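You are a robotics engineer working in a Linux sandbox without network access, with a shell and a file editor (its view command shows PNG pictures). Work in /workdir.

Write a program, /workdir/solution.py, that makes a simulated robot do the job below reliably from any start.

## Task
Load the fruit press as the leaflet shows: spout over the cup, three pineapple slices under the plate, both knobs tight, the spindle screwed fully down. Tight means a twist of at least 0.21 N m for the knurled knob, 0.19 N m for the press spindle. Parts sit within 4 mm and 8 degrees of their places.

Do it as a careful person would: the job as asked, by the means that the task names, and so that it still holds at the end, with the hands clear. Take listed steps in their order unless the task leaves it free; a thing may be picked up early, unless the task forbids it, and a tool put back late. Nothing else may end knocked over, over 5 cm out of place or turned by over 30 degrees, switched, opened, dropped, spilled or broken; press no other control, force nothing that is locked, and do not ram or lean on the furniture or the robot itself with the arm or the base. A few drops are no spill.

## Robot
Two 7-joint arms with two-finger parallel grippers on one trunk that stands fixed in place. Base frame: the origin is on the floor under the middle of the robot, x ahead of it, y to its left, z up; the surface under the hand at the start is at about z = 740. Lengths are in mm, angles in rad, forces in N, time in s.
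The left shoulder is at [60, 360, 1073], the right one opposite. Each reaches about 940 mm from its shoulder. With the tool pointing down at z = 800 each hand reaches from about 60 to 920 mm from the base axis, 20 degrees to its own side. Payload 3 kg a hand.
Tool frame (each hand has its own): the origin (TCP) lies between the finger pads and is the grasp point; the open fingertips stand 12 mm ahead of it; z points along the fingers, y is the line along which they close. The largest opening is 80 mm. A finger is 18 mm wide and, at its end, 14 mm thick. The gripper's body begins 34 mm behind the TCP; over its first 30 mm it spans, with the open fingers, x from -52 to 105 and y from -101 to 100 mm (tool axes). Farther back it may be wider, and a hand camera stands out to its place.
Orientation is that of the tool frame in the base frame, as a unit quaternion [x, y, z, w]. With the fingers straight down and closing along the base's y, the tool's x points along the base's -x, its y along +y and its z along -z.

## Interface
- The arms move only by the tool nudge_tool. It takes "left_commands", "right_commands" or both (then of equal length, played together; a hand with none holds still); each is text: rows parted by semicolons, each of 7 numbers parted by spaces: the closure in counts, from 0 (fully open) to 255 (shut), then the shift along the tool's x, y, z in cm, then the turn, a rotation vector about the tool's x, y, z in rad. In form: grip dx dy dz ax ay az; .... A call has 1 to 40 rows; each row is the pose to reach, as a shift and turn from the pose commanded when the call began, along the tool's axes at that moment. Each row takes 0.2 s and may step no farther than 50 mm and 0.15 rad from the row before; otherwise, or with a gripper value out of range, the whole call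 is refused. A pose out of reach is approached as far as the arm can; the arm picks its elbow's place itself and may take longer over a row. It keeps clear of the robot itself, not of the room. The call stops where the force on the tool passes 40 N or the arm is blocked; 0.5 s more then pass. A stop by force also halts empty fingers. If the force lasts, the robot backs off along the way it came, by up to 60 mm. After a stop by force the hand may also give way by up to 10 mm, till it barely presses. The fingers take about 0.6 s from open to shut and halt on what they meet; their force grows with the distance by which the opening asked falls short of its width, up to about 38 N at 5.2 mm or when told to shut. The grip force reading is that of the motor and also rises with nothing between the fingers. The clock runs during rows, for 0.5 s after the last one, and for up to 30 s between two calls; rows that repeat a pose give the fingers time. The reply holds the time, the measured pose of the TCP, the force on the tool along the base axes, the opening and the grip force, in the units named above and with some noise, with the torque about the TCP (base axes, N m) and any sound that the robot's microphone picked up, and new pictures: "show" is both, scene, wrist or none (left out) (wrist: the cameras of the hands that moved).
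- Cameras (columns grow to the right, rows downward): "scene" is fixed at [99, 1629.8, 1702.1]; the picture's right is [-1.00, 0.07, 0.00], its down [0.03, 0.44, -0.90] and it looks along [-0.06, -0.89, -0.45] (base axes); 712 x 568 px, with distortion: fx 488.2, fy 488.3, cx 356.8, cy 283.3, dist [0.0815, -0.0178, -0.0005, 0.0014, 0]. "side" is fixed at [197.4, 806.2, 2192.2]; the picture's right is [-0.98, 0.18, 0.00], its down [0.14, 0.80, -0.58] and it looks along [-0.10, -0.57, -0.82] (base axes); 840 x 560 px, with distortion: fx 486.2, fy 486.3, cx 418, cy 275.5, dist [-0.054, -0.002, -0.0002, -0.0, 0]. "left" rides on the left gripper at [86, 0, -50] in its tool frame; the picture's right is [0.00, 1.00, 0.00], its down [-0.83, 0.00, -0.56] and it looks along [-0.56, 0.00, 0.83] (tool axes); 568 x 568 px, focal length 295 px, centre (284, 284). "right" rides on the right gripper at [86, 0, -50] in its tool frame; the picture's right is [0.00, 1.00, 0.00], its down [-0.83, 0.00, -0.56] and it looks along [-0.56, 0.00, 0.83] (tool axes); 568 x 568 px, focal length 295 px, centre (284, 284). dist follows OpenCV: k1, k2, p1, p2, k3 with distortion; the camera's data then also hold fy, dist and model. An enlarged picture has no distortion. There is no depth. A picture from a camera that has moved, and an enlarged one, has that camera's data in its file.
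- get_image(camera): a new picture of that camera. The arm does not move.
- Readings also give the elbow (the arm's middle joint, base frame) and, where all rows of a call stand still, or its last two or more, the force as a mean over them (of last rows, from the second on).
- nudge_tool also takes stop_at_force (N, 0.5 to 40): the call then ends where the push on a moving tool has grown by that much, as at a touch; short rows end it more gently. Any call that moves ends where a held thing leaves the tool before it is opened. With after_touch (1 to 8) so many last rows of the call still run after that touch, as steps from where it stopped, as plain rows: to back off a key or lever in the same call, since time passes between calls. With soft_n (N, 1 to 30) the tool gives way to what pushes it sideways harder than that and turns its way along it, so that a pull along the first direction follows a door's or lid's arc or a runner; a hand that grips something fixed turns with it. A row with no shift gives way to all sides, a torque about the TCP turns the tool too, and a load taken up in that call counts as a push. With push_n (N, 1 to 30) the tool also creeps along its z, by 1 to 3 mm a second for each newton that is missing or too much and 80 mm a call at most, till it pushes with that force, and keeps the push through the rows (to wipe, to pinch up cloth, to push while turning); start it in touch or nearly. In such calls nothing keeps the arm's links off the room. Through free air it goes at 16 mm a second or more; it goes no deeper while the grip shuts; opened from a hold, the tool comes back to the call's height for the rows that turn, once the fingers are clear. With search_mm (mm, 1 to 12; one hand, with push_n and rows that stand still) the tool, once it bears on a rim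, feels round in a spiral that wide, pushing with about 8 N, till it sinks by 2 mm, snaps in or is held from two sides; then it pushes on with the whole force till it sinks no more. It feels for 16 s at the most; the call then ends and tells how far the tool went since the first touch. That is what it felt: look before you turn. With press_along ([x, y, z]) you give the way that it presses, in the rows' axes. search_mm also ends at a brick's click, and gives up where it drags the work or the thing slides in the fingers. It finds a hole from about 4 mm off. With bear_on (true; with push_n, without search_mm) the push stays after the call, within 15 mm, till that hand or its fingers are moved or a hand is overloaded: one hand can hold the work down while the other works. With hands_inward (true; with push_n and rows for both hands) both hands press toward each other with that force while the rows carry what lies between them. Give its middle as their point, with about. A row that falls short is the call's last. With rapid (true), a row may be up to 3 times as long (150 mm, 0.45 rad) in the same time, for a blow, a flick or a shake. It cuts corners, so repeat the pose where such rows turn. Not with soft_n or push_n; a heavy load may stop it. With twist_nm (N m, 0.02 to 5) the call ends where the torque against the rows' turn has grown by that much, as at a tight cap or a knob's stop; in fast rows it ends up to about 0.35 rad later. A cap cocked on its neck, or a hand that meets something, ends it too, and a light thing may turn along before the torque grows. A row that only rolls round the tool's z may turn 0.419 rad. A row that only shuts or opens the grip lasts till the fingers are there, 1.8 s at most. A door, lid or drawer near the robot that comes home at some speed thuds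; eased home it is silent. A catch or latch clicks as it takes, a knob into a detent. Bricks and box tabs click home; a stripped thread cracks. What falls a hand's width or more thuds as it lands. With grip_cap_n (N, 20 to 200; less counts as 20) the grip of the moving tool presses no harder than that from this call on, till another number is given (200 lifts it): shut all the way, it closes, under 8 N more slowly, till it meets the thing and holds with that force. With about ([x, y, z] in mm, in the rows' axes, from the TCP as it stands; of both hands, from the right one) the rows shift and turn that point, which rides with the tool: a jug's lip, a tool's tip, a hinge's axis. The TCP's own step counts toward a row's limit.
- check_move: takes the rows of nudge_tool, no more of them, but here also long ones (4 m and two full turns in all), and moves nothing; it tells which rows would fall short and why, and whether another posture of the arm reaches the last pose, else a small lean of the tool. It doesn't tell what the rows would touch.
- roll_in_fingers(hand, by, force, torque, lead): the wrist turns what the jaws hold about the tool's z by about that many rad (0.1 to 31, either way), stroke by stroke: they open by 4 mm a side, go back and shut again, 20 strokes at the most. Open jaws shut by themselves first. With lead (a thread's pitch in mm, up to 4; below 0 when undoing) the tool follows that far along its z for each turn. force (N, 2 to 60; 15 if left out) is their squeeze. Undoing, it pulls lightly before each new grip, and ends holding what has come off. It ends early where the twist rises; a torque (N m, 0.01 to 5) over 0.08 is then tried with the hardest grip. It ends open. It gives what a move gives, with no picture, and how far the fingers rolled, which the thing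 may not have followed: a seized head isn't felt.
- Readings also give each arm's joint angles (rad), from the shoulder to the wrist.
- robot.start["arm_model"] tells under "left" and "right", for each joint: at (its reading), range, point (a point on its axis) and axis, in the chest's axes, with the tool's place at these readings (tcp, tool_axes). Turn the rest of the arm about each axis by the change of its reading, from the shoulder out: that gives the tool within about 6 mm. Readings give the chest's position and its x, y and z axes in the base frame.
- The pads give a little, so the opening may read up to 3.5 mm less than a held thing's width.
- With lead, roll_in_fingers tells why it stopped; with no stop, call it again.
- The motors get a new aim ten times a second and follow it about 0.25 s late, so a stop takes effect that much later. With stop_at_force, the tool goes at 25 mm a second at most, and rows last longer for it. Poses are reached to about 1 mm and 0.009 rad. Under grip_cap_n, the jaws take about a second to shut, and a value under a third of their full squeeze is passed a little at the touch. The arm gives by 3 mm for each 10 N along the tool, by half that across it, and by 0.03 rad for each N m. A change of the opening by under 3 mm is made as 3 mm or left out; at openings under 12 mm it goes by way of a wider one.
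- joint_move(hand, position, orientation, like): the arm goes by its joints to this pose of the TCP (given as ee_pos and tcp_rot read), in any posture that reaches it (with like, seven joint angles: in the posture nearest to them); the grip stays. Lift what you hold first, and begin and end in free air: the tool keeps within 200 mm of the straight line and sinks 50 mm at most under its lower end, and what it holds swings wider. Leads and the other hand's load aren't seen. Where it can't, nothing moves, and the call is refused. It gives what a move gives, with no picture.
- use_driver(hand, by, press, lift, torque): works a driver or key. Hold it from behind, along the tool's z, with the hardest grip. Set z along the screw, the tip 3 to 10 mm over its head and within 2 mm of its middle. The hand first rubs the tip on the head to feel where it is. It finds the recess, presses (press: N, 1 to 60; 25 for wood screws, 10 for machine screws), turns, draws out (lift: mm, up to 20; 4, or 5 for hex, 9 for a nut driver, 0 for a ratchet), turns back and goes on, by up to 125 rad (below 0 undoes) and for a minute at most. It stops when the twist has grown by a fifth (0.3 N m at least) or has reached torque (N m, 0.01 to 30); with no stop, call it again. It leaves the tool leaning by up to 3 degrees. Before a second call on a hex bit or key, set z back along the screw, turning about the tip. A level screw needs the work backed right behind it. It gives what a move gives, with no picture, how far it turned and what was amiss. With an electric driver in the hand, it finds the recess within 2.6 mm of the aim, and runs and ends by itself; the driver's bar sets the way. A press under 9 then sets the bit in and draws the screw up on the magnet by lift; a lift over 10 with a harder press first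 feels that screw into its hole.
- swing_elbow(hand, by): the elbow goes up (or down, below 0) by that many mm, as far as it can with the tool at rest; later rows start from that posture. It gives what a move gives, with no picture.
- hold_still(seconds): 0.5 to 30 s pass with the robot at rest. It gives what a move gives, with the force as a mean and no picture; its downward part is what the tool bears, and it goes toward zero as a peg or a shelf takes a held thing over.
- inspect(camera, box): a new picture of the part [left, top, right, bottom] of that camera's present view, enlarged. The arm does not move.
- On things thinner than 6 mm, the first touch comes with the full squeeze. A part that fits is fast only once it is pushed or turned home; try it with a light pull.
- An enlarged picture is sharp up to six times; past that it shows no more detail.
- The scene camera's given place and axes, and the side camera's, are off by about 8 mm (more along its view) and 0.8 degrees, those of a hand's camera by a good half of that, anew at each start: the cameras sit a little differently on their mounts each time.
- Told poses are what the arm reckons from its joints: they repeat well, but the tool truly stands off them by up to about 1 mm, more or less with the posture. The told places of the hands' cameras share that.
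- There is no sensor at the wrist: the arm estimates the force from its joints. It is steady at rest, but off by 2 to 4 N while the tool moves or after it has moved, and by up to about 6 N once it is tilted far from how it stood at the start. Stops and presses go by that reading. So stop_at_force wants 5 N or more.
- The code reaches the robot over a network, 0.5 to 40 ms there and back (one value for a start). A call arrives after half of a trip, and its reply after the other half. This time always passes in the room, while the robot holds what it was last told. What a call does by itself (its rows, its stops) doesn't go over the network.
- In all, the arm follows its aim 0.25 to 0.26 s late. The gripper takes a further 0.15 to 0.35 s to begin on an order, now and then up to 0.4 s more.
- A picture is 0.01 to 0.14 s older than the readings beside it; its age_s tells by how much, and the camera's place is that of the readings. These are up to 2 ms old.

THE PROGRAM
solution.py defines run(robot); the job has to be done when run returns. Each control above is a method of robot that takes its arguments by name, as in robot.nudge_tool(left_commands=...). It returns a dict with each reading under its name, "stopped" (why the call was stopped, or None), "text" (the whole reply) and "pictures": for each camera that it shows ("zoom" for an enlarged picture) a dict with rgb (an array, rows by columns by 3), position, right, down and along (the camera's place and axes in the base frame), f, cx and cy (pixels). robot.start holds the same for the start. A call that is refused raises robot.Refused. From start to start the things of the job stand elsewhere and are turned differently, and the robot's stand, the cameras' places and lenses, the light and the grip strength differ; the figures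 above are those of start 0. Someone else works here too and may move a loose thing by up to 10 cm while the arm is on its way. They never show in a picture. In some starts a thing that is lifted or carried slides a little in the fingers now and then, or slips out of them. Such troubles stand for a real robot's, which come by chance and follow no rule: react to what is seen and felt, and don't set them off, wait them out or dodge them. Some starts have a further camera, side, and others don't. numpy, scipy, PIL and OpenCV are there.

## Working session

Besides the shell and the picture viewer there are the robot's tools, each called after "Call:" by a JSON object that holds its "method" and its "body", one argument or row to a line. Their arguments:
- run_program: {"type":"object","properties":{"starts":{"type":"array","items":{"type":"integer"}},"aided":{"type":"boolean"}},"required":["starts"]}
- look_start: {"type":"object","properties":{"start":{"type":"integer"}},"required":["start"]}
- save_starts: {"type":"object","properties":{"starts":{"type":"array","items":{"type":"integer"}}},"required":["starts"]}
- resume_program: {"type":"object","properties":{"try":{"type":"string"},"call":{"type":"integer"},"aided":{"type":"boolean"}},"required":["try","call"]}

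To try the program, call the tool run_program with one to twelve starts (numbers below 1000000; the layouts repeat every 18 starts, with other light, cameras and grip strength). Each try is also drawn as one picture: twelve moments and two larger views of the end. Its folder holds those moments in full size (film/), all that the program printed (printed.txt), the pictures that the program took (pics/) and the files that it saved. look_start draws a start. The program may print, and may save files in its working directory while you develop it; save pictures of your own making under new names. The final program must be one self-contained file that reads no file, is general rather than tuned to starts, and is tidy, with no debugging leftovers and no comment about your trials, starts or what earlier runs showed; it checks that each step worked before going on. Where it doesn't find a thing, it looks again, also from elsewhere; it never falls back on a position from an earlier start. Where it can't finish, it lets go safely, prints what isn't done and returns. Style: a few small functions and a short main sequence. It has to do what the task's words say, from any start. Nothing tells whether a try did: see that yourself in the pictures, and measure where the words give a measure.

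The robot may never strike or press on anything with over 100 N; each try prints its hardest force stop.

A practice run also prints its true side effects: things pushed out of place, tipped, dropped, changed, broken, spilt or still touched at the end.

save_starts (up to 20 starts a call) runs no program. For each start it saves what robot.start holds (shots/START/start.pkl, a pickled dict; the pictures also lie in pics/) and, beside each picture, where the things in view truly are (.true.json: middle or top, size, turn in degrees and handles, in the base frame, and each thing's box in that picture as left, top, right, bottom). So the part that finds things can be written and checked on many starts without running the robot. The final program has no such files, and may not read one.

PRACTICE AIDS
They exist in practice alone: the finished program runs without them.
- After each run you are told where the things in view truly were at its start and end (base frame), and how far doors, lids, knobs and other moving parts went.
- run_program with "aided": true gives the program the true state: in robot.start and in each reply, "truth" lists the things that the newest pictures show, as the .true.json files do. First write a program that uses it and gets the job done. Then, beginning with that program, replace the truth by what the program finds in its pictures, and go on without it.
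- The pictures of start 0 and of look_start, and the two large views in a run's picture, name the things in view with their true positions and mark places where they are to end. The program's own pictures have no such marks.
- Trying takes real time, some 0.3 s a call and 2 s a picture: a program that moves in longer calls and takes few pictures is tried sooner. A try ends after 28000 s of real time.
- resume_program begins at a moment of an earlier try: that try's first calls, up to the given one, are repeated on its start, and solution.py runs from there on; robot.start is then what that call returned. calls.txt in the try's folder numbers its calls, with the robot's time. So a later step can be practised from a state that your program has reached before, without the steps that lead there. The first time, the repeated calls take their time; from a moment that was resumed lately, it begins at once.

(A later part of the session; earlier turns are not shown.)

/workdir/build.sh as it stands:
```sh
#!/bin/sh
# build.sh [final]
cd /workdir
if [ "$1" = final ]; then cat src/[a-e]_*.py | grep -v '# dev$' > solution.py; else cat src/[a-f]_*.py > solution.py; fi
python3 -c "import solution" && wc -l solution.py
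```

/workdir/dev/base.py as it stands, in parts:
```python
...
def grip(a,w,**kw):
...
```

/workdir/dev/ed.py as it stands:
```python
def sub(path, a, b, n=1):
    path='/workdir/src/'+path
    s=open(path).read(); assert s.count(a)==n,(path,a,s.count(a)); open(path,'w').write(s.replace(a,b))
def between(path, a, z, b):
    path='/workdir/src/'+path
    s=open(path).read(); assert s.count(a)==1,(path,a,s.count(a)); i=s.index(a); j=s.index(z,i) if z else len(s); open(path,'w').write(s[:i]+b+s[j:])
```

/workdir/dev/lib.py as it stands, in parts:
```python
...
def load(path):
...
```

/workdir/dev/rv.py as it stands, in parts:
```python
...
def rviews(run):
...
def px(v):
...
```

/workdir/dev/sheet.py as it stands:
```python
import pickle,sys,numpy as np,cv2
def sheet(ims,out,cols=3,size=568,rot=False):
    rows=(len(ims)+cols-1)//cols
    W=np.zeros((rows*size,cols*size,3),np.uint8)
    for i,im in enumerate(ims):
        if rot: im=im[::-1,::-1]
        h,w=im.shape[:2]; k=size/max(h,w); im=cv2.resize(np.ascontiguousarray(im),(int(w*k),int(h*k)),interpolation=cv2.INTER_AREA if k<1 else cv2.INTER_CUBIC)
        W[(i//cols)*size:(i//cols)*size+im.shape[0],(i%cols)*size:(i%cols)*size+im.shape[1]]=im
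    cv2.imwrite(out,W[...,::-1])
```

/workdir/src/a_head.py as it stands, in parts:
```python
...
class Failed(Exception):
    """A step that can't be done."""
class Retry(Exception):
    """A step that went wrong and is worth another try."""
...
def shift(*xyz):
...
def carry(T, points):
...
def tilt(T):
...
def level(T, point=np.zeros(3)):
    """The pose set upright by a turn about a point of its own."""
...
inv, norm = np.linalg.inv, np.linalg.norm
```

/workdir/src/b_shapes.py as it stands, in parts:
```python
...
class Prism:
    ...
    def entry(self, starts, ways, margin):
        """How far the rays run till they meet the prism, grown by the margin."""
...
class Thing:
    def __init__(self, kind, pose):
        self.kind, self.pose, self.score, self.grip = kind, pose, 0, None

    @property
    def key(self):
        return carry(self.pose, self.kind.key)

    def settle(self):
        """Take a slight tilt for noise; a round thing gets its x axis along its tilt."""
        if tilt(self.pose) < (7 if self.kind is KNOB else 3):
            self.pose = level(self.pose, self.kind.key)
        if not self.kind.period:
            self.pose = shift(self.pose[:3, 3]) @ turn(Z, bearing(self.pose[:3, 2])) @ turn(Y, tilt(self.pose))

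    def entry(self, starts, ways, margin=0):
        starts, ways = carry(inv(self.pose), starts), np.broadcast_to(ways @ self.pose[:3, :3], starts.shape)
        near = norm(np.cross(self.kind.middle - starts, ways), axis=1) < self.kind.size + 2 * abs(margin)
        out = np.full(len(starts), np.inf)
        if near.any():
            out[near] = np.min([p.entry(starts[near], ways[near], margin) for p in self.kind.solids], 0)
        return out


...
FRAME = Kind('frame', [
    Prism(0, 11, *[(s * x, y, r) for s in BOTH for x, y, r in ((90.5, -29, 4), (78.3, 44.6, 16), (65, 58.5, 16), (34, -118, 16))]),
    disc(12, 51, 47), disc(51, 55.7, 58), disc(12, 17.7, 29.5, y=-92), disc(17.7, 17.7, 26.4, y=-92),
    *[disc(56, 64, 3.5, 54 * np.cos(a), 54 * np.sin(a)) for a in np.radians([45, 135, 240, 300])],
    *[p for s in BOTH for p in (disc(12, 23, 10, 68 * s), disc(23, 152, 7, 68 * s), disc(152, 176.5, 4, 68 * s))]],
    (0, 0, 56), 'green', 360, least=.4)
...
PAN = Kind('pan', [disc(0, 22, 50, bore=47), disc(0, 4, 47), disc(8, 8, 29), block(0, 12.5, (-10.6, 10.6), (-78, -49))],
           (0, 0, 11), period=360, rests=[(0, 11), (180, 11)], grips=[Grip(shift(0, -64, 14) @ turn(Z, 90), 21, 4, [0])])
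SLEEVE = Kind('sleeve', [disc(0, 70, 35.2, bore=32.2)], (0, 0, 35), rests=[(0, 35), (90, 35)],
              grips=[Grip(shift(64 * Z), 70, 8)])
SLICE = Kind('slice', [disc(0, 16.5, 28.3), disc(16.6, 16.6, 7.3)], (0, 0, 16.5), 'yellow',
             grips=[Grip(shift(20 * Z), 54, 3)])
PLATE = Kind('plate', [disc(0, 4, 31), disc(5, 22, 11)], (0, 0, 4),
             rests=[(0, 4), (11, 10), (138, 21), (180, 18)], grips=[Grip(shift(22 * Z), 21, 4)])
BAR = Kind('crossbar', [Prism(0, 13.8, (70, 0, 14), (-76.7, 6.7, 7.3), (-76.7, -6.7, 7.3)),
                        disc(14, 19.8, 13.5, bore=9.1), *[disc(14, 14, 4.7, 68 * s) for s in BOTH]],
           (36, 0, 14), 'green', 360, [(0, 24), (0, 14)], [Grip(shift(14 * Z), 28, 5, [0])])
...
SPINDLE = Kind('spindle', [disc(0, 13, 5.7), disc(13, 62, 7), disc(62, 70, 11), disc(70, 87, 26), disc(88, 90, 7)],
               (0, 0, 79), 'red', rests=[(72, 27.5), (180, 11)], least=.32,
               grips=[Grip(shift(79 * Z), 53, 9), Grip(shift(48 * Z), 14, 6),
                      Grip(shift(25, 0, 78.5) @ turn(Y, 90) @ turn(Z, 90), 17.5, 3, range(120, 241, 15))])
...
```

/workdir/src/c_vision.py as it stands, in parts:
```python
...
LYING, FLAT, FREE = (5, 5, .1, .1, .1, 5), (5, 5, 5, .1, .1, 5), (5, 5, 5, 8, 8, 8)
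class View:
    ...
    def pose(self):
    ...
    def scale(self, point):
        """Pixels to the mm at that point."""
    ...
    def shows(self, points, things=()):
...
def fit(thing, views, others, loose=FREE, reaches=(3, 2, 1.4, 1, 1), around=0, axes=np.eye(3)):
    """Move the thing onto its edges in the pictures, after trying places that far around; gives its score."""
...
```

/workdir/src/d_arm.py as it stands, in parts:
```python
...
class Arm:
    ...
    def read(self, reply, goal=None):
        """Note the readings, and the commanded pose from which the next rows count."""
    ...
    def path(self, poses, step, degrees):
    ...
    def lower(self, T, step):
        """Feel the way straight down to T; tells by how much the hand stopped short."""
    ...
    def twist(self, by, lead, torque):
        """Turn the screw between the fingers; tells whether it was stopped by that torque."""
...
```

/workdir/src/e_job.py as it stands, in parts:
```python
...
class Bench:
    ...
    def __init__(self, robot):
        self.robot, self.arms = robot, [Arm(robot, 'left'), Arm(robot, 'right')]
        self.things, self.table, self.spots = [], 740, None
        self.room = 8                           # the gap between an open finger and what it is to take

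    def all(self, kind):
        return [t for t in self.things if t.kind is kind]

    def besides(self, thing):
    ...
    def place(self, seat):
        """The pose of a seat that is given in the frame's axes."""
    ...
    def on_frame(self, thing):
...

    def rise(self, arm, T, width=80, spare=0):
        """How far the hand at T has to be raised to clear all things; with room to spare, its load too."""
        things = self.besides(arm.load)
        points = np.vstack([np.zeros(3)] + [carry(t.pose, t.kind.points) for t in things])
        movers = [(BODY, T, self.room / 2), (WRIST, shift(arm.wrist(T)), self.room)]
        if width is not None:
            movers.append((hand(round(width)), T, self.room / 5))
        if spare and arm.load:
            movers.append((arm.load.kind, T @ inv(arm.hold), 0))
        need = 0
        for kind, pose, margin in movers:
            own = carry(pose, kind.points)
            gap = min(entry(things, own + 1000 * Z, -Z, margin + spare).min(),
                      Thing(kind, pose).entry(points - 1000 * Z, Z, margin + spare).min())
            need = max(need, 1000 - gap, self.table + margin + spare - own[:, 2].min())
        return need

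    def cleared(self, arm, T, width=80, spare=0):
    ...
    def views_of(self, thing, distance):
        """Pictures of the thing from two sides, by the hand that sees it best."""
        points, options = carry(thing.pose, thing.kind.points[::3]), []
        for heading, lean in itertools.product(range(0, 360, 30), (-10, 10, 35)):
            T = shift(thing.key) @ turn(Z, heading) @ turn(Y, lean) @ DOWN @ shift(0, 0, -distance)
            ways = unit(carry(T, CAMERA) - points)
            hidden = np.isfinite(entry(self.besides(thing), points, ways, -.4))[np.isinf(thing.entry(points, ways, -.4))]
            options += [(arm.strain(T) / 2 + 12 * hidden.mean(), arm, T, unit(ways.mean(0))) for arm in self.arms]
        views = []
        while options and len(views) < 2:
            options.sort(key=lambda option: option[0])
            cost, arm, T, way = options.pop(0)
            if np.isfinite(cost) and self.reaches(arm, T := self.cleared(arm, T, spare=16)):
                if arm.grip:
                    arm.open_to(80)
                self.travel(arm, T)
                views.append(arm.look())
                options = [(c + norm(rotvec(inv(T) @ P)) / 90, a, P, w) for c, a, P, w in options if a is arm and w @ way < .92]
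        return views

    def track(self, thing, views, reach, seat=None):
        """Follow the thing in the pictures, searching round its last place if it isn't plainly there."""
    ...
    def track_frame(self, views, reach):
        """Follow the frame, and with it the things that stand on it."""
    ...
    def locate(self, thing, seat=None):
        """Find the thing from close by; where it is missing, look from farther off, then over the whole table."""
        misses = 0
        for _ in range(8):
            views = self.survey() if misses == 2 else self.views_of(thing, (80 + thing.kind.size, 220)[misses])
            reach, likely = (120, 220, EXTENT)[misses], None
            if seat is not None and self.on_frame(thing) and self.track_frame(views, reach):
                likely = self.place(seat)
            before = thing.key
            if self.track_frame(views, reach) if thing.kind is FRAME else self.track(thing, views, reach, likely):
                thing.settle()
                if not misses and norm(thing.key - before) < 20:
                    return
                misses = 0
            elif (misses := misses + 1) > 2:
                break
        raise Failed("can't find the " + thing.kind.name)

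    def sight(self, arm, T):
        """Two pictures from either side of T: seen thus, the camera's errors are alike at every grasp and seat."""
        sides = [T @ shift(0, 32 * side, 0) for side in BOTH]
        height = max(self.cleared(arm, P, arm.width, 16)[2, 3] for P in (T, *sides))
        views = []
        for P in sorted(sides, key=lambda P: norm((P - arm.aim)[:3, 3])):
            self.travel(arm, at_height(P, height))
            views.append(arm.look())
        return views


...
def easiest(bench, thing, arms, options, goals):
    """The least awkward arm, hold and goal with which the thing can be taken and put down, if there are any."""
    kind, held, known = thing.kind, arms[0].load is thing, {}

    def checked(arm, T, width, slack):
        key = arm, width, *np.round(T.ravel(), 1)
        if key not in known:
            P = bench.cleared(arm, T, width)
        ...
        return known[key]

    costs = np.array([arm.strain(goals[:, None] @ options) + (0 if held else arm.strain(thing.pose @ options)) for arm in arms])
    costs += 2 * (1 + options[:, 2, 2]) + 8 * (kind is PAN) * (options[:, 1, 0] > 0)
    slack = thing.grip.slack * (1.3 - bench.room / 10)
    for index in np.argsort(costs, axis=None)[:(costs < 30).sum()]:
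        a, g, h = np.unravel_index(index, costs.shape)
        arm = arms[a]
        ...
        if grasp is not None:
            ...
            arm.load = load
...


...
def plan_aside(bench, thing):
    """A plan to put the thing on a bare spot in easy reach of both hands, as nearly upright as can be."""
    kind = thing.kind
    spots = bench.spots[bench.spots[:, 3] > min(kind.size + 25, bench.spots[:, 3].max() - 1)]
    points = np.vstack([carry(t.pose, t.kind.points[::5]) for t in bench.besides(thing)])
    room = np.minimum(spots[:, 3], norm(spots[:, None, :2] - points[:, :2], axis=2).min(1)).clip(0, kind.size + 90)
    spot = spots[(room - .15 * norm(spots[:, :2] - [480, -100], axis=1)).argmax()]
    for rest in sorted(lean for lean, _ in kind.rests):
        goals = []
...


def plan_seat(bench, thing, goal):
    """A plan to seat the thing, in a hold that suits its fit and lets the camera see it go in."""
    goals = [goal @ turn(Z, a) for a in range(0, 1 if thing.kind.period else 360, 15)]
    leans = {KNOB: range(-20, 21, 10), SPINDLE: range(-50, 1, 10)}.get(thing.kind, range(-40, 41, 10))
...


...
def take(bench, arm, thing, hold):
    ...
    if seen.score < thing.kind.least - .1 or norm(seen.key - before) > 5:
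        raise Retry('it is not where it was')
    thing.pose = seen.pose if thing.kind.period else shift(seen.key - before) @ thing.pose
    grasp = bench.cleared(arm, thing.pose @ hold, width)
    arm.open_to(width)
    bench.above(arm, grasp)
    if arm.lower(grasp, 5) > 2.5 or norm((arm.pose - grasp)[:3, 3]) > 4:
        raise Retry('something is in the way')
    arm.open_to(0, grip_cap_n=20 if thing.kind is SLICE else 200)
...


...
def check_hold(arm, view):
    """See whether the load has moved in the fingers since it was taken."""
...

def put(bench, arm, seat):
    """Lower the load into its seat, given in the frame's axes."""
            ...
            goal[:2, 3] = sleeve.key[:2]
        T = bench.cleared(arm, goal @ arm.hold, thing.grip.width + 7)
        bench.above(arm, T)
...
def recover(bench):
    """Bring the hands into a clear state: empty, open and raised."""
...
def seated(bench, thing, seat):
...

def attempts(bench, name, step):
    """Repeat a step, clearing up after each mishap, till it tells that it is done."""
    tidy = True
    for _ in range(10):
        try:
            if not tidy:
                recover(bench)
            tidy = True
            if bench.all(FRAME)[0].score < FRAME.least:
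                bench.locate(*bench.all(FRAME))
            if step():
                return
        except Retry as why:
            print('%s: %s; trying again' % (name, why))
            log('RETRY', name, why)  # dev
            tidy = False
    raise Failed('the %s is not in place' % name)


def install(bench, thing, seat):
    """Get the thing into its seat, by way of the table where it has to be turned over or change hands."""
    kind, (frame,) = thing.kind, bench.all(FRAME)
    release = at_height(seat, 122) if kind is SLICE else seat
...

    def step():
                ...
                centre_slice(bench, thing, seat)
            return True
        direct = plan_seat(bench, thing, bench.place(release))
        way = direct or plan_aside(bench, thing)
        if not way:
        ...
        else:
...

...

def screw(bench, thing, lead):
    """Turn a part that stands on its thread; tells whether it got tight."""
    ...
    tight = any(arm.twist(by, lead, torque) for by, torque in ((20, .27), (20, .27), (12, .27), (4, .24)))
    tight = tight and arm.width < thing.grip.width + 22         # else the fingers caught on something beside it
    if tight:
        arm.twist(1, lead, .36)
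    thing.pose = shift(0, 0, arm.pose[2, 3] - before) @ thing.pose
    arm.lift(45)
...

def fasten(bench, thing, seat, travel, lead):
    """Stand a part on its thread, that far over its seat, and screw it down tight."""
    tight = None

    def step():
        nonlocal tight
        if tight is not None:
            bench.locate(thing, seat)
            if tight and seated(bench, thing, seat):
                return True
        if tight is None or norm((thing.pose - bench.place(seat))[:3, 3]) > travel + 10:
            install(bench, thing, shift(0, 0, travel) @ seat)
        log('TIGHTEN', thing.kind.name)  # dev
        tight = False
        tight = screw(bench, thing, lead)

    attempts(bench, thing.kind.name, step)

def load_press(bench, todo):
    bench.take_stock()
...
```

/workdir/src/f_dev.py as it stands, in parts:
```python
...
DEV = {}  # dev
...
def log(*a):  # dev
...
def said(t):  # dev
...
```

```bash
cd /workdir && cat > /tmp/t3.py <<'EOF'
import sys; sys.path.insert(0,'/workdir/dev')
from rb import *
for run in sorted(glob.glob('/workdir/runs/0[12][790]_start*')):
  run=os.path.basename(run)
  if run[:3] not in('017','019','020'): continue
  L=open(f'/workdir/runs/{run}/log.txt').read().split('\n')
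  ns=[int(l.split()[0]) for l in L if 'hold same' in l and 'spindle' in l and ' t0' in l.split('spindle')[1].split('[err')[0]]
  V=rviews(run)
  for n in ns:
    W=[px(v) for v in V if v.n<=n][-2:]; th=W[-1].things; b,=[x for x in th if x.kind is BAR]; fr,=[x for x in th if x.kind is FRAME]
    tr=[x for v in V if v.n<=n for x in v.d['truth'] if 'crossbar' in x['name']][-1]['centre']
    lean=np.degrees(np.arccos(-W[-1].tool[2,2]))
    f0=fr.pose[:2,3]-tr[:2]
    vis=W[-1].shows(carry(fr.pose, FRAME.points), [W[-1].load]).mean()
    s=fit(b,W,th,FLAT); e=b.pose[:2,3]-tr[:2]
    s2=fit(fr,W,th,around=5); e2=level(fr.pose,FRAME.key)[:2,3]-tr[:2]
    print(run[1:3],run[9:],n,'lean %.0f'%lean,'before',f0,'bar %.2f'%s,e,'frame %.2f'%s2,e2,'vis %.2f'%vis,flush=True)
EOF
OMP_NUM_THREADS=1 python3 /tmp/t3.py; cat dev/lib.py | head -40
```

```text
17 0 589 lean 30 before [-0.2  0.6] bar 0.81 [ 0.5 -0.2] frame 0.61 [-0.6  0.3] vis 0.50
17 1 540 lean 30 before [ 0.2 -0.3] bar 0.74 [ 0.7 -0.4] frame 0.54 [-0.2 -1.2] vis 0.53
17 14 1263 lean 30 before [-0.6 -0.8] bar 0.73 [0.3 0.2] frame 0.63 [-0.3 -0.5] vis 0.53
17 4 562 lean 30 before [-0.9  0.9] bar 0.70 [-0.2  0.5] frame 0.60 [-1.5 -0.3] vis 0.49
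17 7 547 lean 30 before [-1.7 -0.2] bar 0.77 [-0.5  0.5] frame 0.54 [-1.6 -0.4] vis 0.71
17 7 557 lean 29 before [-1.5 -0.2] bar 0.78 [-0.5  0. ] frame 0.55 [-1.4 -0.2] vis 0.67
17 7 567 lean 29 before [-1.5 -0.1] bar 0.77 [-0.4  0.3] frame 0.54 [-1.2  0.2] vis 0.67
19 11 601 lean 50 before [-1.1 -0.2] bar 0.70 [-0.9 -1. ] frame 0.26 [-1.1  0.9] vis 0.05
19 11 611 lean 52 before [-1.1 -0.2] bar 0.68 [ 0.  -0.2] frame 0.27 [2.  5.1] vis 0.02
19 15 489 lean 30 before [-0.9  1.6] bar 0.75 [-0.1  0.7] frame 0.59 [-0.8  0.6] vis 0.60
19 17 532 lean 50 before [-0.2  0. ] bar 0.71 [0.4 0.4] frame 0.31 [3.8 4.5] vis 0.10
19 2 533 lean 30 before [0.6 1. ] bar 0.73 [-0.3  1.3] frame 0.57 [-1.1 -0.8] vis 0.50
19 3 487 lean 30 before [-1.8  1. ] bar 0.72 [-0.5  1.3] frame 0.61 [-1.3  1.3] vis 0.51
19 5 525 lean 30 before [0.6 1. ] bar 0.74 [0.6 1.1] frame 0.51 [-0.2  0.8] vis 0.45
20 12 545 lean 40 before [ 0.8 -0.1] bar 0.75 [-0.5 -0.1] frame 0.41 [-0.5 -2.2] vis 0.45
20 13 536 lean 50 before [-1.  -1.1] bar 0.72 [-0.5  0.1] frame 0.15 [-1.4 -0.3] vis 0.08
20 13 546 lean 50 before [-1.  -1.1] bar 0.72 [-0.7 -0.2] frame 0.10 [-1.1  1.2] vis 0.08
20 13 556 lean 50 before [-1.  -1.1] bar 0.73 [-0.6  0.1] frame 0.10 [-1.1  2.2] vis 0.07
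20 13 592 lean 30 before [-1.  -1.1] bar 0.78 [-0.5  0.5] frame 0.55 [-1.  -0.7] vis 0.55
20 24 497 lean 40 before [-0.4 -0.1] bar 0.77 [-0.3 -0.1] frame 0.58 [0.2 0.3] vis 0.49
20 28 532 lean 30 before [-0.5  1.2] bar 0.74 [0.3 0.7] frame 0.54 [-1.  1.] vis 0.52
20 29 571 lean 50 before [-1.   0.5] bar 0.70 [-0.2 -0.4] frame 0.30 [1.  3.4] vis 0.11
20 29 609 lean 30 before [-0.6 -0.1] bar 0.77 [0.2 0.1] frame 0.55 [-1.2 -0.5] vis 0.53
20 8 495 lean 30 before [-0.4  0.7] bar 0.72 [ 0.8 -0.4] frame 0.53 [ 0.3 -0.7] vis 0.59
20 9 513 lean 50 before [-0.6 -0.8] bar 0.72 [-0.1 -0.2] frame 0.29 [0.2 6.9] vis 0.12
20 9 553 lean 30 before [-0.7 -0.4] bar 0.74 [-0.1 -0.1] frame 0.54 [-1.5 -0.8] vis 0.54
import sys,pickle,json,glob,time,os,types
sys.path.insert(0,'/workdir/dev')
from sheet import sheet
for f in sorted(glob.glob('/workdir/src/[a-f]_*.py')): exec(compile(open(f).read(),f,'exec'))
np.set_printoptions(precision=1,suppress=True,linewidth=170)
class fake:
    def __init__(s,side): s.side=side; s.mount=np.eye(4)
def load(path):
    S=pickle.load(open(path,'rb')); A={s:fake(s) for s in('left','right')}; V=[]
    for s in S:
        a=A[s['side']]
        if 'pose' in s: a.pose=s['pose']; a.width=s['width']
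        else: a.pose=shift(s['tcp']); a.pose[:3,:3]=s['R']; a.width=s['w']
        v=View(a,s); v.tag=s.get('tag'); V.append(v)
    return A,V
def truth(n): 
    T={}
    for f in glob.glob(f'/workdir/shots/{n%18}/pics/*.true.json')+glob.glob(f'/workdir/shots/{n%18+18}/pics/*.true.json'):
        for t in json.load(open(f))['things']: T[(t['name'],*t['centre'])]=t
    return list(T.values())
def overlay(v,things,others=None,crop=None,k=1,handline=False,dot=14):
    im=cv2.resize(v.rgb,None,fx=k,fy=k,interpolation=cv2.INTER_CUBIC) if k!=1 else v.rgb.copy()
    for t in things:
        P,N,_=v.edges(t,[o for o in (others if others is not None else things) if o is not t])
        for p in (v.pixels(P)+.5)*k-.5: cv2.circle(im,tuple(map(int,(p*16).round())),dot,(255,0,255) if t.kind.colour!='red' else (0,255,255),-1,cv2.LINE_AA,4)
    if handline:
        for p in (v.pixels(carry(v.tool,hand(v.width).points))+.5)*k-.5:
            if abs(p).max()<3000: cv2.circle(im,tuple(map(int,(p*16).round())),12,(0,255,0),-1,cv2.LINE_AA,4)
    if crop is not None:
        c=(v.pixels(crop[0])*k).astype(int); r=int(crop[1]*v.scale(crop[0])*k)
        im=cv2.copyMakeBorder(im,r,r,r,r,cv2.BORDER_CONSTANT); c=np.clip(c,0,568*k); im=im[c[1]:c[1]+2*r,c[0]:c[0]+2*r]
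    return im
def mountstr(a): return '%s %s'%(a.mount[:3,3].round(2),rotvec(a.mount).round(2))
KINDS={k.name:k for k in (FRAME,TRAY,BOARD,CUP,PAN,SLEEVE,SLICE,PLATE,BAR,KNOB,SPINDLE)}
def survey_set(st):
    f=glob.glob(f'/workdir/runs/01[45]_start{st}/shots.pkl')[0]
    A,V=load(f); M,pts=pickle.load(open(f.replace('shots','cal2'),'rb'))
    for s in A: A[s].mount=M[s]
    th=[Thing(KINDS[n],p) for n,p,s in pickle.load(open(f.replace('shots','things'),'rb'))]
    return V,th,pts
```

```bash
cd /workdir && cat runs/0{17,19,20}_start*/log.txt | grep guide | awk '{print $5}' | sort | uniq -c | head -8; cat > /tmp/t4.py <<'EOF'
import sys; sys.path.insert(0,'/workdir/dev')
from rb import *
import collections
rows=[]
for run in sorted(glob.glob('/workdir/runs/0[12][790]_start*')):
  run=os.path.basename(run)
  if run[:3] not in('017','019','020'): continue
  L=open(f'/workdir/runs/{run}/log.txt').read().split('\n')
  ns=[int(l.split()[0]) for l in L if ' sight ' in l or ' track ' in l and 'frame' not in l]
  V=rviews(run)
  for n in ns:
    W=[v for v in V if v.n<=n][-2:]; th=W[-1].things; fr,=[x for x in th if x.kind is FRAME]; DEV['truth']=W[-1].d['truth']
    for v in W: px(v)
    for t in th:
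      if t.kind.grips and not np.isfinite(fr.entry(t.key[None],-Z)[0]):
        oth=[x for x in th if x is not t]; pts=carry(t.pose,t.kind.points[::3])
        vis=np.mean([v.shows(pts,oth).mean() for v in W]); sc=np.mean([v.scale(t.key) for v in W])
        if vis>.3:
          c=Thing(t.kind,t.pose); s=fit(c,W,oth,FLAT,(3,2,1),around=4)
          m=carry(t.pose,t.kind.middle); tr=[norm(m-x['centre']) for x in DEV['truth'] if t.kind.name in x['name']]
          rows.append((run[1:3]+':'+run[9:],n,t.kind.name,vis,sc,s,min(tr,default=99),norm((t.key-W[-1].tool[:3,3])[:2])))
    for v in W: v.rgb=None; v.cache={}
pickle.dump(rows,open('/tmp/t4.pkl','wb'))
EOF
time OMP_NUM_THREADS=1 python3 /tmp/t4.py; cat > /tmp/t5.py <<'EOF'
import pickle,numpy as np
R=pickle.load(open('/tmp/t4.pkl','rb'))
for k in sorted({r[2] for r in R}):
    for lo,hi in((.3,.6),(.6,.85),(.85,1.1)):
        g=[r[5] for r in R if r[2]==k and lo<r[3]<=hi and r[6]<9]; b=[round(float(r[5]),2) for r in R if r[2]==k and lo<r[3]<=hi and r[6]>=9]
        print(k,lo,len(g),np.percentile(g,(0,2,10,50)).round(2) if g else '', 'moved',b)
EOF
python3 /tmp/t5.py
```

```text
      1 0.52
      4 0.56
      5 0.57
      7 0.58
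      9 0.59
      9 0.60
     10 0.61
      4 0.62
crossbar 0.3 104 [0.32 0.38 0.46 0.76] moved []
crossbar 0.6 34 [0.55 0.61 0.73 0.8 ] moved []
crossbar 0.85 67 [0.71 0.74 0.78 0.82] moved []
cup 0.3 0  moved []
cup 0.6 12 [0.84 0.85 0.87 0.89] moved []
cup 0.85 30 [0.82 0.82 0.84 0.87] moved []
knob 0.3 231 [0.35 0.45 0.53 0.68] moved []
knob 0.6 121 [0.45 0.52 0.6  0.78] moved []
knob 0.85 123 [0.35 0.43 0.59 0.73] moved [0.2, 0.12, 0.05, 0.25, 0.08]
pan 0.3 75 [0.6  0.69 0.71 0.76] moved []
pan 0.6 11 [0.67 0.68 0.7  0.74] moved []
pan 0.85 19 [0.64 0.66 0.71 0.76] moved []
plate 0.3 41 [0.5  0.51 0.54 0.63] moved []
plate 0.6 12 [0.61 0.63 0.68 0.83] moved []
plate 0.85 38 [0.63 0.63 0.81 0.86] moved [0.29]
sleeve 0.3 85 [0.5  0.62 0.66 0.74] moved [0.13, 0.05, 0.06, -0.0, 0.04, 0.06, 0.03, 0.05, 0.05, 0.04, 0.03, 0.05, 0.03, 0.04, 0.01]
sleeve 0.6 6 [0.58 0.59 0.64 0.73] moved []
sleeve 0.85 31 [0.59 0.65 0.7  0.78] moved [-0.02, 0.02, 0.07, 0.02]
slice 0.3 370 [0.61 0.74 0.78 0.84] moved []
slice 0.6 33 [0.73 0.74 0.76 0.83] moved []
slice 0.85 102 [0.7  0.75 0.83 0.86] moved [0.02]
spindle 0.3 153 [0.14 0.23 0.29 0.45] moved [-0.06, 0.05]
spindle 0.6 94 [0.29 0.3  0.36 0.43] moved []
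spindle 0.85 113 [0.14 0.2  0.37 0.45] moved [0.13]
real	2m13.446s
user	2m8.105s
sys	0m5.134s
```

```bash
cd /workdir && cat runs/0{17,19,20}_start*/texts.txt | grep -i "sound" | sed 's/[0-9.]\+/N/g' | sort | uniq -c | sort -rn | head; cat runs/0{17,19,20}_start*/log.txt | grep "roll 0.36" | awk '{print $5, $(NF-5)}' | awk '{printf "%s:%s ", $1,$2}'; echo; cat runs/0{17,19,20}_start*/log.txt | grep "roll 0.36" | grep None | cut -c1-120; cat runs/0{17,19,20}_start*/log.txt | grep "roll 0.24"| cut -c1-120; cat runs/0{17,19,20}_start*/log.txt | grep guide | awk '$5<.6' | cut -c1-120 | head -8
```

```text
the:2 the:0.017 the:0.035 the:0.017 the:0.017 the:0.017 None:1 None:1 the:2 the:0.681 the:2 the:2 the:0.017 the:2 the:2 None:1 None:1 the:0.017 None:0.995 the:2 the:2 
 400  755   roll 0.36 None 0.995 1 [781.5 -39.5 927. ] 43.3
 455  982   roll 0.36 None 0.995 1 [646.  -26.9 927. ] 43.4
 407  770   roll 0.36 None 0.995 1 [629.3  17.8 927. ] 43.3
 465 1014   roll 0.36 None 0.995 1 [ 628.3 -119.   923.8] 43.3
 428  825   roll 0.36 None 0.995 1 [633.7 -82.  926.2] 43.2
 194  283   guide sleeve 0.57 [ 678.3 -180.5  835.4] t0.0 [err [-0.7 -0.5  0.4] t0] [ 0.1 -0.3]
 230  334   guide sleeve 0.58 [ 678.4 -180.5  835.3] t0.0 [err [-0.6 -0.5  0.3] t0] [ 0.1 -0.3]
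 328  469   guide sleeve 0.58 [ 678.5 -180.4  835.2] t0.0 [err [-0.5 -0.4  0.2] t0] [ 0.1 -0.4]
 797  336   guide sleeve 0.58 [704.7 -96.1 835.9] t0.0 [err [ 0.7 -0.1  0.9] t0] [0.2 0.2]
 831  374   guide sleeve 0.58 [705.  -96.3 836.1] t0.0 [err [ 0.  -0.3  1.1] t0] [0.5 0.1]
 236  336   guide sleeve 0.59 [628.1 -51.3 835.7] t0.0 [err [ 0.1 -0.3  0.7] t0] [-0.2 -0.2]
 293  407   guide sleeve 0.58 [ 601.9 -151.6  835.3] t0.1 [err [-0.1 -0.6  0.3] t0] [-0.5 -1.1]
 341  468   guide sleeve 0.56 [ 602.9 -152.   835. ] t0.1 [err [-0.1  0.   0. ] t0] [ 0.3 -1.5]
```

```bash
cd /workdir && head -c 1500 runs/020_start13/texts.txt; echo ....; grep -h -i "thud\|click\|crack\|heard\|microphone" runs/0{17,19,20}_start*/texts.txt | cut -c1-150 | sort | uniq -c | head; grep -h -B3 -A1 "roll 0.36 None" runs/0{17,19,20}_start*/log.txt | cut -c1-130 | head -32
```

```text
116 time: 183.3
left_ee_pos: [577.3, -2.4, 812.9]
left_tcp_rot: [0.054, 0.998, -0.004, 0.019]
left_contact_force: [0.0, -0.5, -0.2]
left_torque: [0.05, 0.24, -0.13]
left_width: 20.6
left_finger_force: 37.3
left_joint angles: [0.684, 0.613, -0.072, 1.923, 0.054, 0.571, 0.473]
left_elbow: [257.3, 207.1, 1284.0]
right_ee_pos: [399.6, -449.7, 1080.1]
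right_tcp_rot: [-0.001, 1.0, 0.0, 0.001]
right_contact_force: [-0.3, -1.1, -0.5]
right_torque: [0.02, 0.09, 0.13]
right_width: 80.0
right_finger_force: 0.0
right_joint angles: [-0.229, -0.63, -0.026, 2.644, -0.017, 1.127, -0.243]
right_elbow: [-56.9, -335.1, 1377.1]
left joints allow a turn about the tool's z of: [4.712, -2.094]
chest position: [0.1, 0.0, 1073.1]
chest axes: [[1.0, 0.0, 0.0], [0.0, 1.0, 0.0], [0.0, 0.0, 1.0]]
stopped in row 17 (left hand): the force on the tool changed by as much as was asked; the commanded pose now lies on the row's line, as far along as the tool got
236 time: 350.2
left_ee_pos: [400.2, 449.6, 1080.8]
left_tcp_rot: [0.003, 1.0, 0.002, 0.002]
left_contact_force: [0.3, 0.5, -0.1]
left_torque: [0.0, 0.01, 0.09]
left_width: 80.0
left_finger_force: 0.1
left_joint angles: [-0.248, -0.63, -0.007, 2.642, -0.007, 1.124, -0.257]
left_elbow: [-56.0, 331.2, 1376.8]
right_ee_pos: [639.6, -11.5, 850.0]
right_tcp_rot: [-0.501, 0.866, 0.0, -0.001]
right_contact_force: [-0.5, -1.9, 1.0]
right_torque: [0.13, -0.15, 0.05]
right_width: 0.0
right_finger_force: 21.4
right_joint angles: [0.103, 0.742, 0.508, 1.679, -0.456....
      1 heard: thud
 397  651   roll 0.27 None 18.326 7 [781.4 -39.8 929.7] 43.8
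 398  712   roll 0.27 None 15.708 6 [779.9 -40.2 928.1] 43.7
 399  747   roll 0.27 the twist at the wrist rose to the torque asked for 3.892 4 [781.  -39.2 927.1] 42.8
 400  755   roll 0.36 None 0.995 1 [781.5 -39.5 927. ] 43.3
 408  763   track frame 0.59 [713.2 -33.4 796.5] t0.2 [err [-0.7 -0.8 -0.2] t0] moved [-0.3  0.1  0.1] scores [0.59]
--
 452  879   roll 0.27 None 18.326 7 [646.2 -27.  929.2] 43.8
 453  940   roll 0.27 None 15.708 6 [646.  -26.4 927.3] 43.7
 454  975   roll 0.27 the twist at the wrist rose to the torque asked for 3.892 4 [646.1 -26.9 927. ] 42.8
 455  982   roll 0.36 None 0.995 1 [646.  -26.9 927. ] 43.4
 463  990   track frame 0.62 [712.7 -33.  796.1] t0.2 [err [-1.4 -0.3 -0.8] t0] moved [-0.  -0.1  0.3] scores [0.62]
--
 404  664   roll 0.27 None 18.675 7 [629.6  18.2 929. ] 42.9
 405  727   roll 0.27 None 15.708 6 [629.7  17.8 927. ] 43.7
 406  762   roll 0.27 the twist at the wrist rose to the torque asked for 3.211 4 [629.7  17.6 926.9] 42.9
 407  770   roll 0.36 None 0.995 1 [629.3  17.8 927. ] 43.3
 415  779   track frame 0.68 [630.1 -50.  794.8] t0.3 [err [ 0.3  0.2 -2. ] t0] moved [-0.   0.1  0.1] scores [0.68]
--
 462  904   roll 0.27 None 18.5 7 [ 630.1 -118.3  927.8] 45.6
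 463  968   roll 0.27 None 15.708 6 [ 630.2 -118.6  924.8] 46.4
 464 1006   roll 0.27 the twist at the wrist rose to the torque asked for 4.224 4 [ 629.9 -119.3  924. ] 46.0
 465 1014   roll 0.36 None 0.995 1 [ 628.3 -119.   923.8] 43.3
 473 1022   track frame 0.65 [630.6 -49.6 795.1] t0.2 [err [ 0.9  0.4 -1.7] t0] moved [-0.2 -0.3  0.1] scores [0.65]
--
 425  715   roll 0.27 None 18.85 7 [634.1 -82.7 928.9] 42.6
 426  780   roll 0.27 None 15.708 6 [634.  -82.7 926.7] 42.6
 427  817   roll 0.27 the twist at the wrist rose to the torque asked for 3.211 4 [633.8 -82.3 926.2] 42.9
 428  825   roll 0.36 None 0.995 1 [633.7 -82.  926.2] 43.2
 436  834   track frame 0.53 [ 634.2 -150.3  796.1] t0.1 [err [ 0.5 -0.4 -0.7] t0] moved [-0.5 -0.   0.1] scores [0.53]
```

```bash
cd /workdir/dev && cat > /tmp/e1.py <<'EOF'
import sys; sys.path.insert(0,'/workdir/dev')
from ed import *
sub('b_shapes.py', "rests=[(72, 27.5), (180, 11)]", "rests=[(72, 27.5), (65, 27.5), (79, 27), (180, 11)]")
E='e_job.py'
sub(E, """        self.room = 8                           # the gap between an open finger and what it is to take
""", """        self.room = 8                           # the gap between an open finger and what it is to take
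        self.doubted = []                       # things that may no longer be where they were seen
        self.blocked = []                       # grasps that the hand could not get to
""")
sub(E, """    def rise(self, arm, T, width=80, spare=0):
        \"\"\"How far the hand at T has to be raised to clear all things; with room to spare, its load too.\"\"\"
        things = self.besides(arm.load)
        points = np.vstack([np.zeros(3)] + [carry(t.pose, t.kind.points) for t in things])
""", """    def loose(self):
        \"\"\"The parts that still lie about.\"\"\"
        loads = [arm.load for arm in self.arms]
        return [t for t in self.things if t.kind.grips and t not in loads and not self.on_frame(t)]

    def rise(self, arm, T, width=80, spare=0):
        \"\"\"How far the hand at T has to be raised to clear all things. With room to spare, it and its load
        also clear any loose part wherever that may have been moved to.\"\"\"
        things = self.besides(arm.load)
        points = np.vstack([np.zeros(3)] + [t.points for t in things])
        floor = max([self.table] + [t.points[:, 2].max() for t in (self.loose() if spare else [])])
""")
sub(E, "self.table + margin + spare - own[:, 2].min())", "floor + margin + spare - own[:, 2].min())")
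sub('b_shapes.py', """    def settle(self):""", """    @property
    def points(self):
        return carry(self.pose, self.kind.points)

    def settle(self):""")
sub(E, "carry(thing.pose, thing.kind.points[::3]), []", "thing.points[::3], []")
sub(E, "carry(t.pose, t.kind.points[::5])", "t.points[::5]")
sub(E, """            before = thing.key
            if self.track_frame(views, reach) if thing.kind is FRAME else self.track(thing, views, reach, likely):
                thing.settle()
                if not misses and norm(thing.key - before) < 20:
                    return
""", """            before = thing.key
            if self.track_frame(views, reach) if thing.kind is FRAME else self.track(thing, views, reach, likely):
                thing.settle()
                if not misses and norm(thing.key - before) < 20:
                    return self.notice(views, thing)
""")
sub(E, """    def sight(self, arm, T):""", """    def notice(self, views, known):
        \"\"\"Doubt every other loose part whose place the pictures show to be empty.\"\"\"
        for thing in self.loose():
            others = self.besides(thing)
            if thing is not known and np.mean([view.shows(thing.points[::3], others) for view in views]) > .3:
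                if fit(Thing(thing.kind, thing.pose), views, others, FLAT, (3, 2, 1), 4) < .6 * thing.kind.least:
                    log('  doubt', said(thing))  # dev
                    self.doubted.append(thing)

    def look_again(self):
        \"\"\"Find the doubted things anew; one that stays hidden is searched for once more when its turn comes.\"\"\"
        done = []
        while fresh := [t for t in self.doubted if t not in done]:
            done.append(fresh[0])
            with contextlib.suppress(Failed):
                self.locate(fresh[0])
        self.doubted = []

    def sight(self, arm, T):""")
sub(E, """    costs += 2 * (1 + options[:, 2, 2]) + 8 * (kind is PAN) * (options[:, 1, 0] > 0)
""", """    costs += 2 * (1 + options[:, 2, 2]) + 8 * (kind is PAN) * (options[:, 1, 0] > 0)
    for T in bench.blocked:
        costs += 6 * (norm((thing.pose @ options - T) * [50, 50, 50, 1], axis=(1, 2)) < 30)
""")
sub(E, "for rest in sorted(lean for lean, _ in kind.rests):", "for rest, _ in kind.rests:")
sub(E, """def plan_seat(bench, thing, goal):
    \"\"\"A plan to seat the thing, in a hold that suits its fit and lets the camera see it go in.\"\"\"
""", """def lies_flat(bench, thing):
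    \"\"\"Whether all of the thing lies over one surface, at the tilt that it has there.\"\"\"
    over = np.isfinite(entry(bench.besides(thing), thing.points, -Z))
    return over.all() == over.any() and abs(tilt(thing.pose) - thing.kind.rests[0][0]) < 4


def plan_seat(bench, thing, goal):
    \"\"\"A plan to seat the thing, in a hold that suits its fit and lets the camera see it go in.\"\"\"
    if thing.kind is SPINDLE and not lies_flat(bench, thing):
        return None                             # propped up, its tilt is too unsure to aim its tip
""")
sub(E, """        raise Retry('it is not where it was')
    thing.pose =""", """        raise Retry('it is not where it was')
    bench.notice(views, thing)
    if bench.doubted:
        raise Retry('something near it has been moved')
    thing.pose =""")
sub(E, """    if arm.lower(grasp, 5) > 2.5 or norm((arm.pose - grasp)[:3, 3]) > 4:
""", """    if arm.lower(grasp, 4) > 2.5 or norm((arm.pose - grasp)[:3, 3]) > 4:
        bench.blocked.append(grasp)
""")
between(E, "def put(bench, arm, seat):", "        T = bench.cleared(arm, goal @ arm.hold, thing.grip.width + 7)", '''def seat_in(bench, views, thing, seat):
    """The seat's pose in these pictures: by the part that takes the thing where that shows, else by the frame."""
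    frame, = bench.all(FRAME)
    for guide in bench.all({SLICE: SLEEVE, PLATE: SLEEVE, SPINDLE: BAR}.get(thing.kind)):
        seen = Thing(guide.kind, level(guide.pose))
        if fit(seen, views, bench.besides(guide), FLAT, around=3) > guide.kind.least:
            log('  guide', said(seen), (seen.pose - bench.place(seat))[:2, 3])  # dev
            return shift((seen.pose - bench.place(seat))[:2, 3], 0) @ bench.place(seat)
    if views[-1].shows(frame.points, [thing]).mean() > .15 and not bench.track_frame(views, 120):
        raise Retry('the press is not where it was')
    return bench.place(seat)


def put(bench, arm, seat):
    """Lower the load into its seat, given in the frame's axes."""
    thing = arm.load
    for _ in range(3):
        views = bench.sight(arm, shift(0, 0, 35) @ bench.place(seat) @ arm.hold)
        check_hold(arm, views[-1])
        goal = seat_in(bench, views, thing, seat)
''')
between(E, "def attempts(bench, name, step):", "def install(", '''def attempts(bench, name, step):
    """Repeat a step till it tells that it is done. After a mishap, clear up and look at all that lies near."""
    tidy = True
    for _ in range(10):
        try:
            if not tidy:
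                recover(bench)
            tidy = True
            if bench.all(FRAME)[0].score < FRAME.least:
                bench.locate(*bench.all(FRAME))
            if step():
                return
        except Retry as why:
            print('%s: %s; trying again' % (name, why))
            log('RETRY', name, why)  # dev
            hand_at = min(bench.arms, key=lambda arm: -norm((arm.pose - arm.park)[:3, 3])).pose[:2, 3]
            bench.doubted += [t for t in bench.loose() if norm(t.key[:2] - hand_at) < 230]
            tidy = False
    raise Failed('the %s is not in place' % name)


''')
sub(E, """            return True
        direct = plan_seat""", """            return True
        bench.look_again(thing)
        direct = plan_seat""")
sub(E, """    def look_again(self):""", """    def look_again(self, known):""")
sub(E, "        done = []\n", "        done = [known]\n")
sub(E, """    kind = thing.kind
    thing.pose, thing.grip, bench.room = level""", """    kind = thing.kind
    bench.look_again(thing)
    thing.pose, thing.grip, bench.room = level""")
sub(E, """    tight = tight and arm.width < thing.grip.width + 22         # else the fingers caught on something beside it
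    if tight:
        arm.twist(1, lead, .36)
""", """    tight = tight and arm.width < thing.grip.width + 22         # else the fingers caught on something beside it
    tight = tight and (arm.twist(1, lead, .36) or arm.twist(2, lead, .24))
""")
EOF
python3 /tmp/e1.py && cd .. && ./build.sh
```

```text
1327 solution.py
```

```bash
cd /workdir/dev && cat > /tmp/e2.py <<'EOF'
import sys; sys.path.insert(0,'/workdir/dev')
from ed import *
E='e_job.py'
sub('b_shapes.py', "        self.kind, self.pose, self.score, self.grip = kind, pose, 0, None\n", "        self.kind, self.pose, self.score, self.grip, self.alarms = kind, pose, 0, None, 0\n")
between(E, "    def notice(self, views, known):", "    def look_again(", '''    def notice(self, views, known):
        """Doubt every other loose part whose place looks empty in the pictures, unless it often did so."""
        for thing in [t for t in self.loose() if t is not known and t.alarms < 2]:
            others = self.besides(thing)
            in_view = np.mean([view.shows(thing.points[::3], others) for view in views]) > .3
            if in_view and fit(Thing(thing.kind, thing.pose), views, others, FLAT, around=4) < .6 * thing.kind.least:
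                log('  doubt', said(thing))  # dev
                self.doubted.append(thing)
                thing.alarms += 1

''')
sub(E, "min(bench.arms, key=lambda arm: -norm((arm.pose - arm.park)[:3, 3]))", "max(bench.arms, key=lambda arm: norm((arm.pose - arm.park)[:3, 3]))")
between(E, "def fasten(", "def load_press(", '''def fasten(bench, thing, seat, travel, lead):
    """Stand a part on its thread, that far over its seat, and screw it down tight."""

    def step():
        bench.locate(thing, seat)
        if norm((thing.pose - bench.place(seat))[:3, 3]) > travel + 10:
            install(bench, thing, shift(0, 0, travel) @ seat)
        log('TIGHTEN', thing.kind.name)  # dev
        tight = screw(bench, thing, lead)
        bench.locate(thing, seat)
        return tight and seated(bench, thing, seat)

    attempts(bench, thing.kind.name, step)


''')
EOF
python3 /tmp/e2.py && cd .. && ./build.sh && python3 -m pyflakes solution.py 2>/dev/null | head
OMP_NUM_THREADS=1 timeout 500 python3 dev/p1.py 16 11 2>&1 | tail -30 | cut -c1-170
```

```text
1324 solution.py
== 16 [753. -55. 795.] -93
pan t0 0.1s left cost 6.1 room 8 w 21 pick [698. 157. 759.   0. -30.   0.   0.] put [689. -52. 811.  -1. -30.   0.  -3.] 6
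spindle t71 5.3s right cost 8.2 room 8 w 17.5 pick [ 752. -373.  799.   17.   13.    0.   63.] put [472. -62. 791.  10. -18.   0. -32.] 4 | aside t72 | right cost 7.1 roo
Traceback (most recent call last):
  File "/workdir/dev/p1.py", line 14, in <module>
    b=mk(st); frame,=b.all(FRAME); print('==',st,frame.key,round(bearing(frame.pose[:3,0])))
  File "/workdir/dev/p1.py", line 6, in mk
    V,th,pts=survey_set(st); b=Bench(R(st)); b.things=leaflet(pts,740)+th; b.spots=bare_spots(V,np.array([560,-50,740.]))
             ~~~~~~~~~~^^^^
  File "/workdir/dev/lib.py", line 36, in survey_set
    f=glob.glob(f'/workdir/runs/01[45]_start{st}/shots.pkl')[0]
      ~~~~~~~~~~~~~~~~~~~~~~~~~~~~~~~~~~~~~~~~~~~~~~~~~~~~~~^^^
IndexError: list index out of range
```

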